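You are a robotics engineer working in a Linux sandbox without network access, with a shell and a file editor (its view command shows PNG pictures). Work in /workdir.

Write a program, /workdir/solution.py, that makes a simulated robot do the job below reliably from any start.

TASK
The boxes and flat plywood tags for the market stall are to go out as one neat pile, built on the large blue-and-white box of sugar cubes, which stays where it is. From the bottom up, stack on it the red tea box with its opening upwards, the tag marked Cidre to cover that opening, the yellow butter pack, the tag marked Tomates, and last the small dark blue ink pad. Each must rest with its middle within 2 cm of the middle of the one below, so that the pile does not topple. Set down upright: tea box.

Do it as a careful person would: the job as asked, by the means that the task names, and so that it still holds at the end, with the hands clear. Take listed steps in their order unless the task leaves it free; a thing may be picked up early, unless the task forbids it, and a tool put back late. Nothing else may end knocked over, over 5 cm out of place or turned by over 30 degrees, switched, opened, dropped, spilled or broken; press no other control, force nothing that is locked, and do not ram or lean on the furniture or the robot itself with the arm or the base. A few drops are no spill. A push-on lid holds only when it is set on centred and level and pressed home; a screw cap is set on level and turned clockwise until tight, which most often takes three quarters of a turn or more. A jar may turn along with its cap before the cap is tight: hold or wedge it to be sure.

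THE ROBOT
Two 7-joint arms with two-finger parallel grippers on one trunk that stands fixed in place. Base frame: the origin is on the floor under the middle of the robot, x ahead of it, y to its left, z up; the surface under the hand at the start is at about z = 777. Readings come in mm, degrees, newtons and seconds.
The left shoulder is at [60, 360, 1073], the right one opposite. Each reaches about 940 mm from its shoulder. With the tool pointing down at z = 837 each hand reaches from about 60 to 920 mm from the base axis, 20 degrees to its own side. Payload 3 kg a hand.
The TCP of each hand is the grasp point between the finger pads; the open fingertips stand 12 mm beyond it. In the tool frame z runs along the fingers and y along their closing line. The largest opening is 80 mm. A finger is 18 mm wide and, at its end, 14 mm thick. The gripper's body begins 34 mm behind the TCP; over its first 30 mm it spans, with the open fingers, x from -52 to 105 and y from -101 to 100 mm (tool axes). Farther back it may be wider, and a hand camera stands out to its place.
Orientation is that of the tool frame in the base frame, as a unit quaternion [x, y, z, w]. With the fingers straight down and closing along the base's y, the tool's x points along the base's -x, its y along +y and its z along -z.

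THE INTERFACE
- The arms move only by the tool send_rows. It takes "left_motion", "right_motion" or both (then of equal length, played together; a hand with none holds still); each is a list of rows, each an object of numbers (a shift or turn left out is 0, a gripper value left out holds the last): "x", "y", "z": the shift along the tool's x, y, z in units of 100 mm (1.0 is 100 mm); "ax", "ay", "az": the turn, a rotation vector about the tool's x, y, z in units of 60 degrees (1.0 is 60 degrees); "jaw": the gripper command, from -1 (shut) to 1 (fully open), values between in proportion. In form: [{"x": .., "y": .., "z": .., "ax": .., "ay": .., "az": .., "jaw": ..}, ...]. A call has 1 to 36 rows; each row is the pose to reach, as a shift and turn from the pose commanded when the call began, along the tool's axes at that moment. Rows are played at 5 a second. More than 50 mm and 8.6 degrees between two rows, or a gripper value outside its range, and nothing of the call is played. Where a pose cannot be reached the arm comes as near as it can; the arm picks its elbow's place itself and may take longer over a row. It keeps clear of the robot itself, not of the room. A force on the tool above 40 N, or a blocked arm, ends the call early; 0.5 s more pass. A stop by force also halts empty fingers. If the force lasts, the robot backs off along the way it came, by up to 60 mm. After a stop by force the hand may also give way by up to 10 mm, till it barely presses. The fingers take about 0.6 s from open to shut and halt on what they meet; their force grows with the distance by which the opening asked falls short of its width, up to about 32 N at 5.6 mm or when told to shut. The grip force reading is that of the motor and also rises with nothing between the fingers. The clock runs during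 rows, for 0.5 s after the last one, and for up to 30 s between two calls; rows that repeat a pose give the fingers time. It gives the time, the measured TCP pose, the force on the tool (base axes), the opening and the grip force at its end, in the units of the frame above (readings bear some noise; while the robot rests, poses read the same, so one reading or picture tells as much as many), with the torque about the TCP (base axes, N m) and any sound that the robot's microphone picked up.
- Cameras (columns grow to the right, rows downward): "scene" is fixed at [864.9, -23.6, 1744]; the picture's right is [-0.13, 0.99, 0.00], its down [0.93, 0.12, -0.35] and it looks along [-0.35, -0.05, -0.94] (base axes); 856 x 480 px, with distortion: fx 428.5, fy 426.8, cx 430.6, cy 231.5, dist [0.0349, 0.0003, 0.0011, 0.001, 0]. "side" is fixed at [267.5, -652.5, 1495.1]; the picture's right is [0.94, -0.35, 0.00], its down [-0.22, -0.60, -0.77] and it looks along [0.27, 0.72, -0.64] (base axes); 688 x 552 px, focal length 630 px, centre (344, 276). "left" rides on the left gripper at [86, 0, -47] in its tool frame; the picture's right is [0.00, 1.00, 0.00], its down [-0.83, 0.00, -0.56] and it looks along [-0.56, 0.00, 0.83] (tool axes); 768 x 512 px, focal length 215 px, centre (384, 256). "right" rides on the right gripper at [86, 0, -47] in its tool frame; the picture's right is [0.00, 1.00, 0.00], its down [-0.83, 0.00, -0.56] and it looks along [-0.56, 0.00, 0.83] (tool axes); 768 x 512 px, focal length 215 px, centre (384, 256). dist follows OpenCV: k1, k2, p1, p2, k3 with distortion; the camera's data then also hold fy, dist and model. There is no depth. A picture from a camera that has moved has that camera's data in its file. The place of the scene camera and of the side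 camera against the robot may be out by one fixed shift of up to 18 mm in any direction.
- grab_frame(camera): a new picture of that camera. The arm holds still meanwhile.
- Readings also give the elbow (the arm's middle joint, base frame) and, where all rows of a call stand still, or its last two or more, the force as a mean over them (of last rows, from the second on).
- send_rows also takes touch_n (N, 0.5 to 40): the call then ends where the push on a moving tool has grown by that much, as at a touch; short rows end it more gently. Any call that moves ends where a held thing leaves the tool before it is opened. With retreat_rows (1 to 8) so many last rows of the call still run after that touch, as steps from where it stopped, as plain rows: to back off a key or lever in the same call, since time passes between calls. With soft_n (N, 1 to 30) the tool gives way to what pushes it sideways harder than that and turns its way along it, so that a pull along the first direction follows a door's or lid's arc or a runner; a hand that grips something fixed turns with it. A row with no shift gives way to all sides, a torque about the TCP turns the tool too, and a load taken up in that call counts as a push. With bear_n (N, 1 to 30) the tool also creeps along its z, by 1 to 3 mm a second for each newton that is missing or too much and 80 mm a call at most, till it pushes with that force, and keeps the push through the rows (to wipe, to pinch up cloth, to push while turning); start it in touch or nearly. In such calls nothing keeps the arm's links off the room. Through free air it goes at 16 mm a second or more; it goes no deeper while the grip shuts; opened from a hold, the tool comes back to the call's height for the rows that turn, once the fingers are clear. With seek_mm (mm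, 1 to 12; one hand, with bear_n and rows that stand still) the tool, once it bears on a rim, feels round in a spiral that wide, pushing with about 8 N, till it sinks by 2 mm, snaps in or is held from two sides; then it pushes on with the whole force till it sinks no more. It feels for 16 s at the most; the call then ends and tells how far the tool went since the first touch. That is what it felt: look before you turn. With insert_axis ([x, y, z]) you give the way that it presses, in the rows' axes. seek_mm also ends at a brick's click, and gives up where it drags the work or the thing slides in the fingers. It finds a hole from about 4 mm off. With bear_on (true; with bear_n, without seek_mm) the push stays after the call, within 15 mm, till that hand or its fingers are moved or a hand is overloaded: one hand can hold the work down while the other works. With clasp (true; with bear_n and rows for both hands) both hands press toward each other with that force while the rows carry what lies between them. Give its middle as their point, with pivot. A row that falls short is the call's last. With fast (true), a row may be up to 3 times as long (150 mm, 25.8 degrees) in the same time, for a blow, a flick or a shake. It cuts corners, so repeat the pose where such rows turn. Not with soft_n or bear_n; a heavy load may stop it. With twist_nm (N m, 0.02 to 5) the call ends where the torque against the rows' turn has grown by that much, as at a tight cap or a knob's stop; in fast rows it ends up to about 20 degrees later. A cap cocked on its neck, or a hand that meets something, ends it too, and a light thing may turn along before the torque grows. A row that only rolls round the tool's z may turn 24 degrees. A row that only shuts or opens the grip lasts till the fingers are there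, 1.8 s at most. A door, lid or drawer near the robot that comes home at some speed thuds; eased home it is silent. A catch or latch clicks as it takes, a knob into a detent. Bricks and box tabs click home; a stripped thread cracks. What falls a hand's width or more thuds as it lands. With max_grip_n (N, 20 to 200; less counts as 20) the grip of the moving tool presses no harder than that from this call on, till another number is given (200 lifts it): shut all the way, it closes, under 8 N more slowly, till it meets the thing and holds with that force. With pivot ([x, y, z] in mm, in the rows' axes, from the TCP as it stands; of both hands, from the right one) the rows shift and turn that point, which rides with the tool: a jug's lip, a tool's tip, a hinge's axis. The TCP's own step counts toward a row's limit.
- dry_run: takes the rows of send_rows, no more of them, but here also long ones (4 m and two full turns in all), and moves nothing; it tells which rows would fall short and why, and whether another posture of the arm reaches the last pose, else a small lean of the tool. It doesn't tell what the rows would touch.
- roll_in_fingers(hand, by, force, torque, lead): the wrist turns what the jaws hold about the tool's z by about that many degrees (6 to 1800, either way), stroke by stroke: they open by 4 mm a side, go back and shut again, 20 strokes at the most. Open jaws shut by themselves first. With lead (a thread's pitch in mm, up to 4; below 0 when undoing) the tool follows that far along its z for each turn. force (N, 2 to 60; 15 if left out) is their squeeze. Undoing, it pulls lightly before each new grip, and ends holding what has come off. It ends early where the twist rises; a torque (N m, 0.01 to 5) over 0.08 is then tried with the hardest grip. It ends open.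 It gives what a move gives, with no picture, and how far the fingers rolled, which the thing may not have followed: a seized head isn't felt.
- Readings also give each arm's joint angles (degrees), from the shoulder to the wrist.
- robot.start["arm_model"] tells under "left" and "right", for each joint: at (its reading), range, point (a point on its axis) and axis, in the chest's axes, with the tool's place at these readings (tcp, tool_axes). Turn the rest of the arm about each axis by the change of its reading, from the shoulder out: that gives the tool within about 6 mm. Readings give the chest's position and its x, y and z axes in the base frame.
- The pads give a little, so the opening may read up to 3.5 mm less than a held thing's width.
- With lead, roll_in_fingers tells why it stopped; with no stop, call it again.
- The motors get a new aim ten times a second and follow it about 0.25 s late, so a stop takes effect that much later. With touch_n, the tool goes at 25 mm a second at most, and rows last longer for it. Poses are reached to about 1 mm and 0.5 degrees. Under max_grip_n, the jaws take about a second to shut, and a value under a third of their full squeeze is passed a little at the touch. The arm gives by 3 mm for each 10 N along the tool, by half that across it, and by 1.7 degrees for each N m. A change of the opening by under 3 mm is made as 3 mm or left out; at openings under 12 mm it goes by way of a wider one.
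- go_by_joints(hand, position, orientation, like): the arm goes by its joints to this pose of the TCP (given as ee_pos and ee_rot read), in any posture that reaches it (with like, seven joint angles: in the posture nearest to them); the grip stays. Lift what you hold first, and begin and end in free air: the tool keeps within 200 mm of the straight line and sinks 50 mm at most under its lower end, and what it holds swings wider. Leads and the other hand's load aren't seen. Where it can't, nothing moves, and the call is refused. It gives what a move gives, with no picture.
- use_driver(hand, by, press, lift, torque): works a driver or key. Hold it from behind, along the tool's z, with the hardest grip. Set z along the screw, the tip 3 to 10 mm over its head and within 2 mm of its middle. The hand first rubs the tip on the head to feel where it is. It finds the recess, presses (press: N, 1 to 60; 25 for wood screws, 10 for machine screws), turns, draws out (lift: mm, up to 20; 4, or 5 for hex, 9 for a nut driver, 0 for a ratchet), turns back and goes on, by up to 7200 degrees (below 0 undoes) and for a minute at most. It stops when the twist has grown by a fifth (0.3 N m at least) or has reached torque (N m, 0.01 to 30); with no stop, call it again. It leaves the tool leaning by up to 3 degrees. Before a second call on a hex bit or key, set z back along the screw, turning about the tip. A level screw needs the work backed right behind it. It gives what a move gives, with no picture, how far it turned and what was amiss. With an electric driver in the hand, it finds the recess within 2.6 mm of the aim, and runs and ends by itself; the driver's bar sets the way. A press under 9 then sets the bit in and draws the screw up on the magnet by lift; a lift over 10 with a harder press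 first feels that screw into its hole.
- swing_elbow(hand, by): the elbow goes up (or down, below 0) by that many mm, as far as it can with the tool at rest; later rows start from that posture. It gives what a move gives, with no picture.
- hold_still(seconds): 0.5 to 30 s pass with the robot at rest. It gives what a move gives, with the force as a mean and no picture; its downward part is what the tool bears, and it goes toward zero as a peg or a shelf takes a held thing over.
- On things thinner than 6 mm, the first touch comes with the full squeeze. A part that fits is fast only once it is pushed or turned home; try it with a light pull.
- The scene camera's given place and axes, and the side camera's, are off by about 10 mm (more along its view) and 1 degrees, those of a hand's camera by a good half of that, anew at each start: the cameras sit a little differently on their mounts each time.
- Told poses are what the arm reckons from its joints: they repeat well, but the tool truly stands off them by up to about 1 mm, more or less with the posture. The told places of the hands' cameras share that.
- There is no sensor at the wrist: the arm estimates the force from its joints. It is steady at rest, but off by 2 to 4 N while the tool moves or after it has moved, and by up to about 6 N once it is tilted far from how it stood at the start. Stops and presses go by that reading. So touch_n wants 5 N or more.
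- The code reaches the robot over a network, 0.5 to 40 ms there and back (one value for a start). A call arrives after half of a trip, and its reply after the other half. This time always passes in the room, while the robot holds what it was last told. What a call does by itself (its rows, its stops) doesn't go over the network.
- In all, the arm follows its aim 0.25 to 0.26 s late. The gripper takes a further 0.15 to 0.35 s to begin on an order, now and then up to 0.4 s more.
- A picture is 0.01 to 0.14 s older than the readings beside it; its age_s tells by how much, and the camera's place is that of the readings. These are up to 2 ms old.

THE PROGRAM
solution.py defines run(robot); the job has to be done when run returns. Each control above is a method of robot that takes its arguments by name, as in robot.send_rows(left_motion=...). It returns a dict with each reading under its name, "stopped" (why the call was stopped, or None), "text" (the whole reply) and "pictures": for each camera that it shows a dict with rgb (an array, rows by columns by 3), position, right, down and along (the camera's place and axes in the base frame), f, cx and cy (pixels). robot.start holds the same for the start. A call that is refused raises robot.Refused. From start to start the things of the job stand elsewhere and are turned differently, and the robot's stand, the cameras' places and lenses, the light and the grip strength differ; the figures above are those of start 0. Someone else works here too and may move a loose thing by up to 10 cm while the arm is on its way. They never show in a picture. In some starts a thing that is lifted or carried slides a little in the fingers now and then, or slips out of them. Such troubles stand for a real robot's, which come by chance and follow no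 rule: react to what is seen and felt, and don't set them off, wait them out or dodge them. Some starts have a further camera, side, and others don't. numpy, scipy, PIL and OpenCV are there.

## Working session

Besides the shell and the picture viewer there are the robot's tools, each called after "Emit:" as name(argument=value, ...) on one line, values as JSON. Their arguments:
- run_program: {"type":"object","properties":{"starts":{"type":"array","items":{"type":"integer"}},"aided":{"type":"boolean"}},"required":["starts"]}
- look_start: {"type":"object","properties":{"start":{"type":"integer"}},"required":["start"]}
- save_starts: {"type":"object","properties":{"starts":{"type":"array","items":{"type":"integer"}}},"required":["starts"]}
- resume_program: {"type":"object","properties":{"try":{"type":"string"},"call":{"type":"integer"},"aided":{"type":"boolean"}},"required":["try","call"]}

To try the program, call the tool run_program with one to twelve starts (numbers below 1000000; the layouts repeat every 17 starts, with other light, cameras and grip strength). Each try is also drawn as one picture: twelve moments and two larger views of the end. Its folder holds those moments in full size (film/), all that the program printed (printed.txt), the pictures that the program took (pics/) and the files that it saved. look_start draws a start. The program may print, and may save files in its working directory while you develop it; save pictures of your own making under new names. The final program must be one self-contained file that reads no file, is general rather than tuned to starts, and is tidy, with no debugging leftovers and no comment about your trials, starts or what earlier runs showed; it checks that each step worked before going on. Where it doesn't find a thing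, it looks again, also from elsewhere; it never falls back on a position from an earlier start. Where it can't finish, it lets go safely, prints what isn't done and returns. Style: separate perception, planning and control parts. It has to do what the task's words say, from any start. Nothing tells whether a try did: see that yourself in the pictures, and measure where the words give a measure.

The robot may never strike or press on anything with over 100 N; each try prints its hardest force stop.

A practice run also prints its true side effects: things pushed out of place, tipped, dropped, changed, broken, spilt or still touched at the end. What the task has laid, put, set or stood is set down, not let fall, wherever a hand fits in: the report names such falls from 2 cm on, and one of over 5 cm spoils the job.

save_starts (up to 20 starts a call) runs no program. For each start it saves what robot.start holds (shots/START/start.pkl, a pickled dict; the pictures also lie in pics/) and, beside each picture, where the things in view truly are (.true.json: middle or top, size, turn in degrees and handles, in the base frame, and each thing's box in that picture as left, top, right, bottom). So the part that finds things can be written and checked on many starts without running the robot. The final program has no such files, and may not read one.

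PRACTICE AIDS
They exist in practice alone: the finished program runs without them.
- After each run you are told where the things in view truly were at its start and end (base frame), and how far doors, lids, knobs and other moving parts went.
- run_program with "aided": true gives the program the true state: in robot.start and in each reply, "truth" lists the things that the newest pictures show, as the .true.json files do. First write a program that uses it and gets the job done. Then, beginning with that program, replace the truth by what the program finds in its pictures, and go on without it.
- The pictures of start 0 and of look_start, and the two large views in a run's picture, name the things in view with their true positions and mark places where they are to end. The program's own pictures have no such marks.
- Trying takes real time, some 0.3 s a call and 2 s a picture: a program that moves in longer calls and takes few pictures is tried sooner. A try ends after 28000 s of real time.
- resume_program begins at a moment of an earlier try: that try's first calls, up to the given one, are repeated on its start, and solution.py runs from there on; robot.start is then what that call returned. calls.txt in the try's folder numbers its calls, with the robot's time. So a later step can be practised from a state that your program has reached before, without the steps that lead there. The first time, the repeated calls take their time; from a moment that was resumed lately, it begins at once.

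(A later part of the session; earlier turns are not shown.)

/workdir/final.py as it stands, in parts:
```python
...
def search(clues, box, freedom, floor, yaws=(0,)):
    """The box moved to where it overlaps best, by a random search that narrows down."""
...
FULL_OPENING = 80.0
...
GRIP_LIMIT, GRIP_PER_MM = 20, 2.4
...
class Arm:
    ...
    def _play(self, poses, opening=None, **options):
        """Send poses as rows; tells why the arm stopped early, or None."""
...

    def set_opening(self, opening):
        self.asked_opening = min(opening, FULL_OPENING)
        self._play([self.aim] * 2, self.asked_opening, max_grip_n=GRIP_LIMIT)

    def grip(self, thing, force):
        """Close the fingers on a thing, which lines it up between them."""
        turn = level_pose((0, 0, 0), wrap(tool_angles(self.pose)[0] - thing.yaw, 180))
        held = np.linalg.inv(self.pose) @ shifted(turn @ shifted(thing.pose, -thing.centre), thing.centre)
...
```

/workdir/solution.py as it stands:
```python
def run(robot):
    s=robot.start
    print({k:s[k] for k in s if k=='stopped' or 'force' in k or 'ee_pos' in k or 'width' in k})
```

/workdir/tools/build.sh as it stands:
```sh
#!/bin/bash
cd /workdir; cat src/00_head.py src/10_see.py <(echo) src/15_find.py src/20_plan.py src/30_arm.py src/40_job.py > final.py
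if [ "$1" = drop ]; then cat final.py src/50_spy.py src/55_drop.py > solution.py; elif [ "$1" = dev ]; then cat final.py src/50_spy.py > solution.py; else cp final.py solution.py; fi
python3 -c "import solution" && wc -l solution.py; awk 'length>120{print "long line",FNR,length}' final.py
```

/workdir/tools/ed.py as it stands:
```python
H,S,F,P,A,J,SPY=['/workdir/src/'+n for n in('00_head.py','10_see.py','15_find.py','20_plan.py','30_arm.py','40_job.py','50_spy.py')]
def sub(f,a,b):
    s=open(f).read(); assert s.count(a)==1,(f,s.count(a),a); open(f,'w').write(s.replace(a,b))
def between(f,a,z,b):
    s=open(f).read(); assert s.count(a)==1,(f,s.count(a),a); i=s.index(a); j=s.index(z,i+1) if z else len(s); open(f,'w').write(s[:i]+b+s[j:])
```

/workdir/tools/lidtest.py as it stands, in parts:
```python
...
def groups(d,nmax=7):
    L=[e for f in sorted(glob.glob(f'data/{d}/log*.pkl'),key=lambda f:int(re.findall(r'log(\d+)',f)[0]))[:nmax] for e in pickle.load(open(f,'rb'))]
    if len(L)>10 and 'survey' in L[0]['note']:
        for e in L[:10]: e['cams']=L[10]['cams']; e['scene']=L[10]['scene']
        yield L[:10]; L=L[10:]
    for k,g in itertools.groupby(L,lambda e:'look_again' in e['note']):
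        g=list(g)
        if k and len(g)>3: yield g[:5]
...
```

```bash
cd /workdir && tools/build.sh && python3 - <<'EOF'
import glob,re
out=[]
for f in sorted(glob.glob('runs/0*/printed.txt')):
    if int(f[5:8])<9: continue
    L=open(f).read().split('\n'); plan=None
    for i,l in enumerate(L):
        if l.startswith('PLAN'): plan=l; done=False
        if plan and 'tea box' in plan and 'PUSH' not in plan and 'CONFIRM tea box' in l and not done:
            done=True
            g=[re.search(r'w=(\S+) g=(\S+)',x).groups()+('L' if 'left the tool' in x else '',) for x in L[i+1:i+5] if ' n=2 ' in x]
            m=re.search(r'grip \[(.*?)\] \[(.*?)\]',plan)
            if g: out.append((abs(float(m[2].split()[1])),f[5:17],m[1],m[2].split()[1],' '.join('/'.join(x) for x in g)))
out.sort()
import collections
print(collections.Counter((o[0], min(float(x.split('/')[0]) for x in o[4].split())<63) for o in out))
for o in out:
    if o[0]>=16 or min(float(x.split('/')[0]) for x in o[4].split())<63: print(*o[1:])
EOF
grep -n "def grips" -A40 src/20_plan.py | head -80
```

```text
2102 solution.py
Counter({(0.0, False): 29, (16.0, False): 20, (8.0, False): 11, (16.0, True): 8, (32.0, False): 8, (0.0, True): 7, (8.0, True): 6, (24.0, False): 6, (32.0, True): 5, (24.0, True): 3, (40.0, True): 1})
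013_start65/  0.  0. 31. 0. 65.8/0.0/ 59.5/0.1/L 57.3/12.5/
014_start81/ 44. -0. 31. 0. 64.1/0.0/ 60.5/2.8/L 59.6/19.1/
016_start98/ -22.   0.  31. 0. 64.0/0.1/ 60.5/3.8/ 59.8/14.6/
016_start98/ 33.  0. 23. 0. 64.0/0.1/ 60.5/4.3/ 59.8/14.5/ 59.8/14.9/
018_start105 11.  0. 15. 0. 64.7/0.1/ 61.6/7.1/ 60.8/17.5/
018_start98/ -22.   0.  31. 0. 64.0/0.1/ 60.5/3.6/ 59.8/15.0/
022_start114  0.  0. 15. 0. 65.2/8.7/ 64.4/16.6/ 58.7/0.1/
014_start76/  0.  0. 32. 8. 63.1/0.0/ 60.3/5.3/ 59.1/18.9/
016_start102 11. -0. 32. 8. 65.0/0.1/ 60.1/8.2/ 59.8/13.1/
016_start105  0.  0. 17. 8. 63.7/0.0/L 61.6/7.0/ 60.6/17.1/
018_start105  0.  0. 16. 8. 60.6/23.5/L 60.3/0.1/ 55.4/0.2/
018_start105 11. -0. 16. 8. 65.0/0.1/ 61.6/6.8/ 60.8/17.0/
018_start97/  0.  0. 32. 8. 64.0/0.0/ 60.4/2.5/L 59.2/20.3/
012_start24/ 22.  0. 17. 16. 65.4/5.2/ 64.7/11.4/ 64.7/11.6/
012_start51/ 22. -0. 17. 16. 64.8/11.6/
012_start51/ 33.  0. 17. 16. 64.8/11.4/ 64.7/12.8/
012_start52/ 22.  0. 17. 16. 65.2/9.1/ 64.8/14.8/
012_start57/ 22.  0. 17. 16. 65.0/8.3/ 64.6/15.4/
013_start58/ 11.  0. 17. 16. 65.3/5.7/ 64.4/16.2/ 55.8/0.0/
013_start58/ 22.  0. 17. 16. 65.3/6.1/ 64.4/16.1/
013_start65/ 11. -0. 17. 16. 65.4/5.1/ 64.3/19.4/
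013_start65/ 22.  0. 17. 16. 65.3/7.6/ 64.6/15.4/
013_start67/ 11.  0. 18. 16. 65.2/0.1/ 61.7/11.4/ 61.7/12.2/
013_start74/ 22. -0. 17. 16. 65.8/4.7/ 64.7/15.7/
014_start67/ 11. -0. 18. 16. 64.3/0.5/L 62.1/11.2/ 61.9/12.4/
014_start69/ -22.  -0.  17. 16. 65.0/9.7/ 64.6/13.6/
014_start75/ 11.  0. 17. 16. 65.4/6.3/ 64.0/17.5/
014_start82/ 11. -0. 17. 16. 65.5/5.0/ 64.4/16.4/
014_start85/ 22.  0. 17. 16. 65.5/4.9/ 64.5/17.6/
015_start86/ 33. -0. 17. 16. 65.5/7.6/ 64.9/15.0/ 64.9/15.3/ 64.9/14.5/
015_start92/ 11. -0. 17. 16. 65.1/8.9/ 64.8/12.3/ 57.1/0.1/
015_start92/ 22. -0. 17. 16. 65.3/8.2/ 64.6/14.8/
016_start101 11. -0. 18. 16. 65.0/9.3/L 65.0/10.3/ 64.8/11.9/
016_start101 11. -0. 18. 16. 65.5/5.8/ 64.5/19.4/
016_start103  0.  0. 33. -16. 62.6/0.0/ 60.4/6.5/ 60.0/14.7/
016_start103 -11.  -0.  33. -16. 63.6/0.2/ 60.4/7.2/ 60.0/14.5/
016_start103 33. -0. 17. 16. 65.0/10.4/ 64.6/18.8/
016_start99/ 11. -0. 17. 16. 65.8/3.6/ 64.8/12.8/
018_start101 -11.  -0.  17. 16. 65.0/0.1/ 62.8/20.7/
018_start101 11. -0. 17. 16. 64.5/1.7/ 63.0/19.1/
018_start107  0.  0. 26. 16. 64.1/0.0/ 60.9/4.3/ 60.3/11.8/
013_start74/ 11. -0. 25. 24. 64.8/11.7/ 80.0/0.2/
014_start85/ 11. -0. 26. 24. 64.9/7.5/ 64.3/12.9/
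015_start91/ 11. -0. 25. 24. 65.2/5.2/ 64.0/18.0/
016_start102 11. -0. 25. 24. 65.0/8.4/ 64.3/15.1/
018_start102 11. -0. 25. 24. 64.8/10.3/ 64.5/13.1/
022_start119  0.  0. 34. 24. 63.6/0.1/ 60.5/8.6/ 60.1/13.4/
022_start119 22. -0. 26. 24. 64.7/8.5/ 64.0/17.6/
026_start142 11. -0. 25. 24. 61.3/25.8/L 59.9/0.1/ 55.9/0.0/
026_start142 22.  0. 25. 24. 66.4/0.0/ 60.1/0.0/ 57.8/14.1/ 57.5/19.4/
012_start55/ -33.  -0.  26. 32. 64.9/7.5/ 64.3/13.9/
012_start56/ 33.  0. 26. 32. 65.5/3.2/ 64.3/14.4/
013_start67/ 33. -0. 26. 32. 65.0/6.6/ 64.3/16.9/ 64.3/16.0/ 64.3/16.5/
013_start72/ -33.  -0.  26. 32. 65.0/6.1/ 63.8/19.1/
014_start67/ 33. -0. 27. 32. 65.2/7.0/ 64.3/16.8/ 64.3/17.0/ 64.3/17.3/
015_start89/ -22.  -0.  26. 32. 64.8/9.8/ 64.7/11.4/ 64.4/16.3/
015_start89/ -33.  -0.  26. 32. 65.1/7.5/ 64.3/17.2/ 64.3/18.2/
015_start90/ 22. -0. 26. 32. 62.3/29.0/L
016_start101 33.  0. 27. 32. 65.2/5.7/ 64.0/19.2/ 59.8/18.0/
016_start107 22.  0. 26. 32. 65.5/3.9/ 59.7/19.7/L
018_start101 33. -0. 26. 32. 64.0/0.1/ 59.5/0.0/L 58.5/20.0/
018_start107 22. -0. 26. 32. 65.5/4.0/ 64.1/18.2/
018_start107 22. -0. 34. 32. 64.7/0.2/ 60.9/5.4/ 60.0/19.0/
013_start67/ 22. -0. 34. 40. 65.0/0.0/ 59.4/0.0/L 57.4/7.8/ 56.9/17.8/
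187:def grips(length, width, height):
188-    """Tool poses, in a thing's own frame, to pinch it across and to let it go, and their costs.
189-
190-    At the limit of its reach the hand may come in askew, so that the fingers turn the
191-    thing, or lean farther to set a tag down than it can to pick it up.
192-    """
193-    box = Box(np.eye(4), np.array([length, width, height]))
194-    leans, most_lean, easy_lean, easy_share, tip_heights = range(-48, 49, 8), 48, 20.0, 0.22, (3.5, 7.0)
195-    if is_thin(box):
196-        leans, most_lean, easy_lean, tip_heights = (-28, -20, -12, -6, 0, 6, 12, 20, 28), 12, 7.0, (0.5,)
197-    elif height > 36:
198-        easy_share, tip_heights = 0.15, (max(height - 36, 5), height - 28, height - 20)
199-    body, span, rows = hand_surface(BODY, 300), max(length, 40), []
200-    for yaw, share, lean, tip in itertools.product((0, 180), np.linspace(-0.32, 0.32, 9), leans, tip_heights):
201-        for skew in (0, 14, -14) if abs(lean) > 30 and width < 69 else (0,):
202-            pick, release = (tool_pose((share * span, 0, tip + tip_depth(angle) - height / 2), yaw + skew, angle)
203-                             for angle in (np.clip(lean, -most_lean, most_lean), lean))
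204-            over_ground = transform(pick, body)[:, 2].min() + height / 2
205-            if over_ground > 8 and clearance(release, FULL_OPENING, box.points, BODY) > 4:
206-                cost = (share / easy_share) ** 2 + (lean / easy_lean) ** 2 + (skew / 7) ** 2
207-                rows.append((pick, release, cost + 0.3 * tip_heights.index(tip)))
208-    return [np.array(column) for column in zip(*rows)]
209-
210-
211-def mishap_cost(scene, poses):
212-    """The cost of tool poses by how often moves that began there, or nearby, have failed; once may be chance."""
213-    distances = np.linalg.norm(poses[..., None, :2, 3] - np.reshape(scene.mishaps, (-1, 2)), axis=-1)
214-    there, nearby = (distances < 6).sum(axis=-1), (distances < 50).sum(axis=-1)
215-    return MISHAP_COST * (np.maximum(there - 0.8, 0) + np.maximum(nearby - 3, 0) / 3)
216-
217-
218-def crowding_cost(pick, opening, obstacles):
219-    """The cost of a tool pose by how near the open hand comes to other things."""
220-    room = clearance(pick, opening, obstacles)
221-    return (max(10 - room, 0) / 4) ** 2 if room > LEAST_CLEARANCE else np.inf
222-
223-
224-def arm_is_clear(scene, reach, poses, obstacles):
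225-    """Whether at these tool poses the hand stays off the walls, and the wrist off the obstacles."""
226-    for pose in poses:
227-        plate = reach.wrist_underside(pose)
```

```bash
cd /workdir && python3 - <<'EOF'
exec(open('tools/ed.py').read())
sub(A,'''    def set_opening(self, opening):
        self.asked_opening = min(opening, FULL_OPENING)
        self._play([self.aim] * 2, self.asked_opening, max_grip_n=GRIP_LIMIT)
''','''    def set_opening(self, opening):
        """Drive the fingers to an opening; a call that is cut short leaves them unsettled, and is made again."""
        self.asked_opening = min(opening, FULL_OPENING)
        for _ in range(2):
            if self._play([self.aim] * 2, self.asked_opening, max_grip_n=GRIP_LIMIT) is None:
                return
''')
EOF
tools/build.sh; grep -n -i -E "open\(|imwrite|pickle|truth|trial|earlier|debug|todo|\bstarts?\b [0-9]|print\(" solution.py; sed -n 1,45p solution.py; grep -n "^# [A-Z]" solution.py | head -30; python3 -m pyflakes solution.py 2>&1 | head
```

```text
2105 solution.py
1529:    for earlier in itertools.takewhile(lambda other: other != name, pile):
1530:        scene = scene.with_thing(earlier, scene.things[earlier].at(pile[earlier]))
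1890:            print(f"The {name} was not found.")
1892:        print(f"Not stacked: {', '.join(left_over)}." if left_over else "The pile stands.")
2024:            print(f"Setback with the {move.name}: {setback}")
2104:        print(f"Stopping: {setback}.")
"""Stack the tea box, two tags, the butter pack and the ink pad on the sugar box.

Lengths are in mm and angles in degrees. Poses are 4 x 4 matrices, in the base
frame unless their name says otherwise.
"""

import contextlib
import functools
import itertools
from dataclasses import dataclass, replace

import cv2
import numpy as np
from scipy import ndimage
from scipy.optimize import least_squares
from scipy.spatial import cKDTree
from scipy.spatial.transform import Rotation

SUGAR, TEA, BUTTER, INK = "sugar box", "tea box", "butter pack", "ink pad"
CIDRE, TOMATES = "tag Cidre", "tag Tomates"
TAGS = (CIDRE, TOMATES)
PILE = (SUGAR, TEA, CIDRE, BUTTER, TOMATES, INK)
BELOW = dict(zip(PILE[1:], PILE))
SIDES = ("left", "right")

# Rough length, width and height; the pictures and the fingers refine them.
ROUGH_SIZE = {
    SUGAR: (170, 112, 54),
    TEA: (140, 66, 78),
    CIDRE: (100, 70, 3),
    BUTTER: (100, 62, 40),
    TOMATES: (100, 70, 3),
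    INK: (90, 60, 14),
}
ROUGH_COUNTER_Z = 777.0


class Setback(Exception):
    """A step did not work; it may after another look."""


class Collision(Setback):
    """A hand was stopped where the way was thought to be free."""


26:# Rough length, width and height; the pictures and the fingers refine them.
47:# Geometry
271:# Perception
482:# Tints: each turns a view's colours into how much (0 to 1) every pixel looks like it.
527:# The six ways to lie, as turns from upright about a thing's length and about its width.
582:# For each thing, the ways in which it may lie, the usual one first.
592:# The tint that tells a thing's lid or opening from its base, and the least share that it covers.
638:# How far a fit may shift (3), turn (3) and stretch (3) a box, along its own axes.
644:# Merits of a sighting.
1046:# Planning
1062:# The tool's position (ahead, leftward, upward), yaw and lean for looking at a place.
1066:# Ways to push: the tool's turn from the direction of the push, its opening, its shift aside, and the cost.
1693:# Control
1701:# The force (N) with which a thing is held at its middle, and 30 mm off it, where it tends to swing.
python3.13: No module named pyflakes
```

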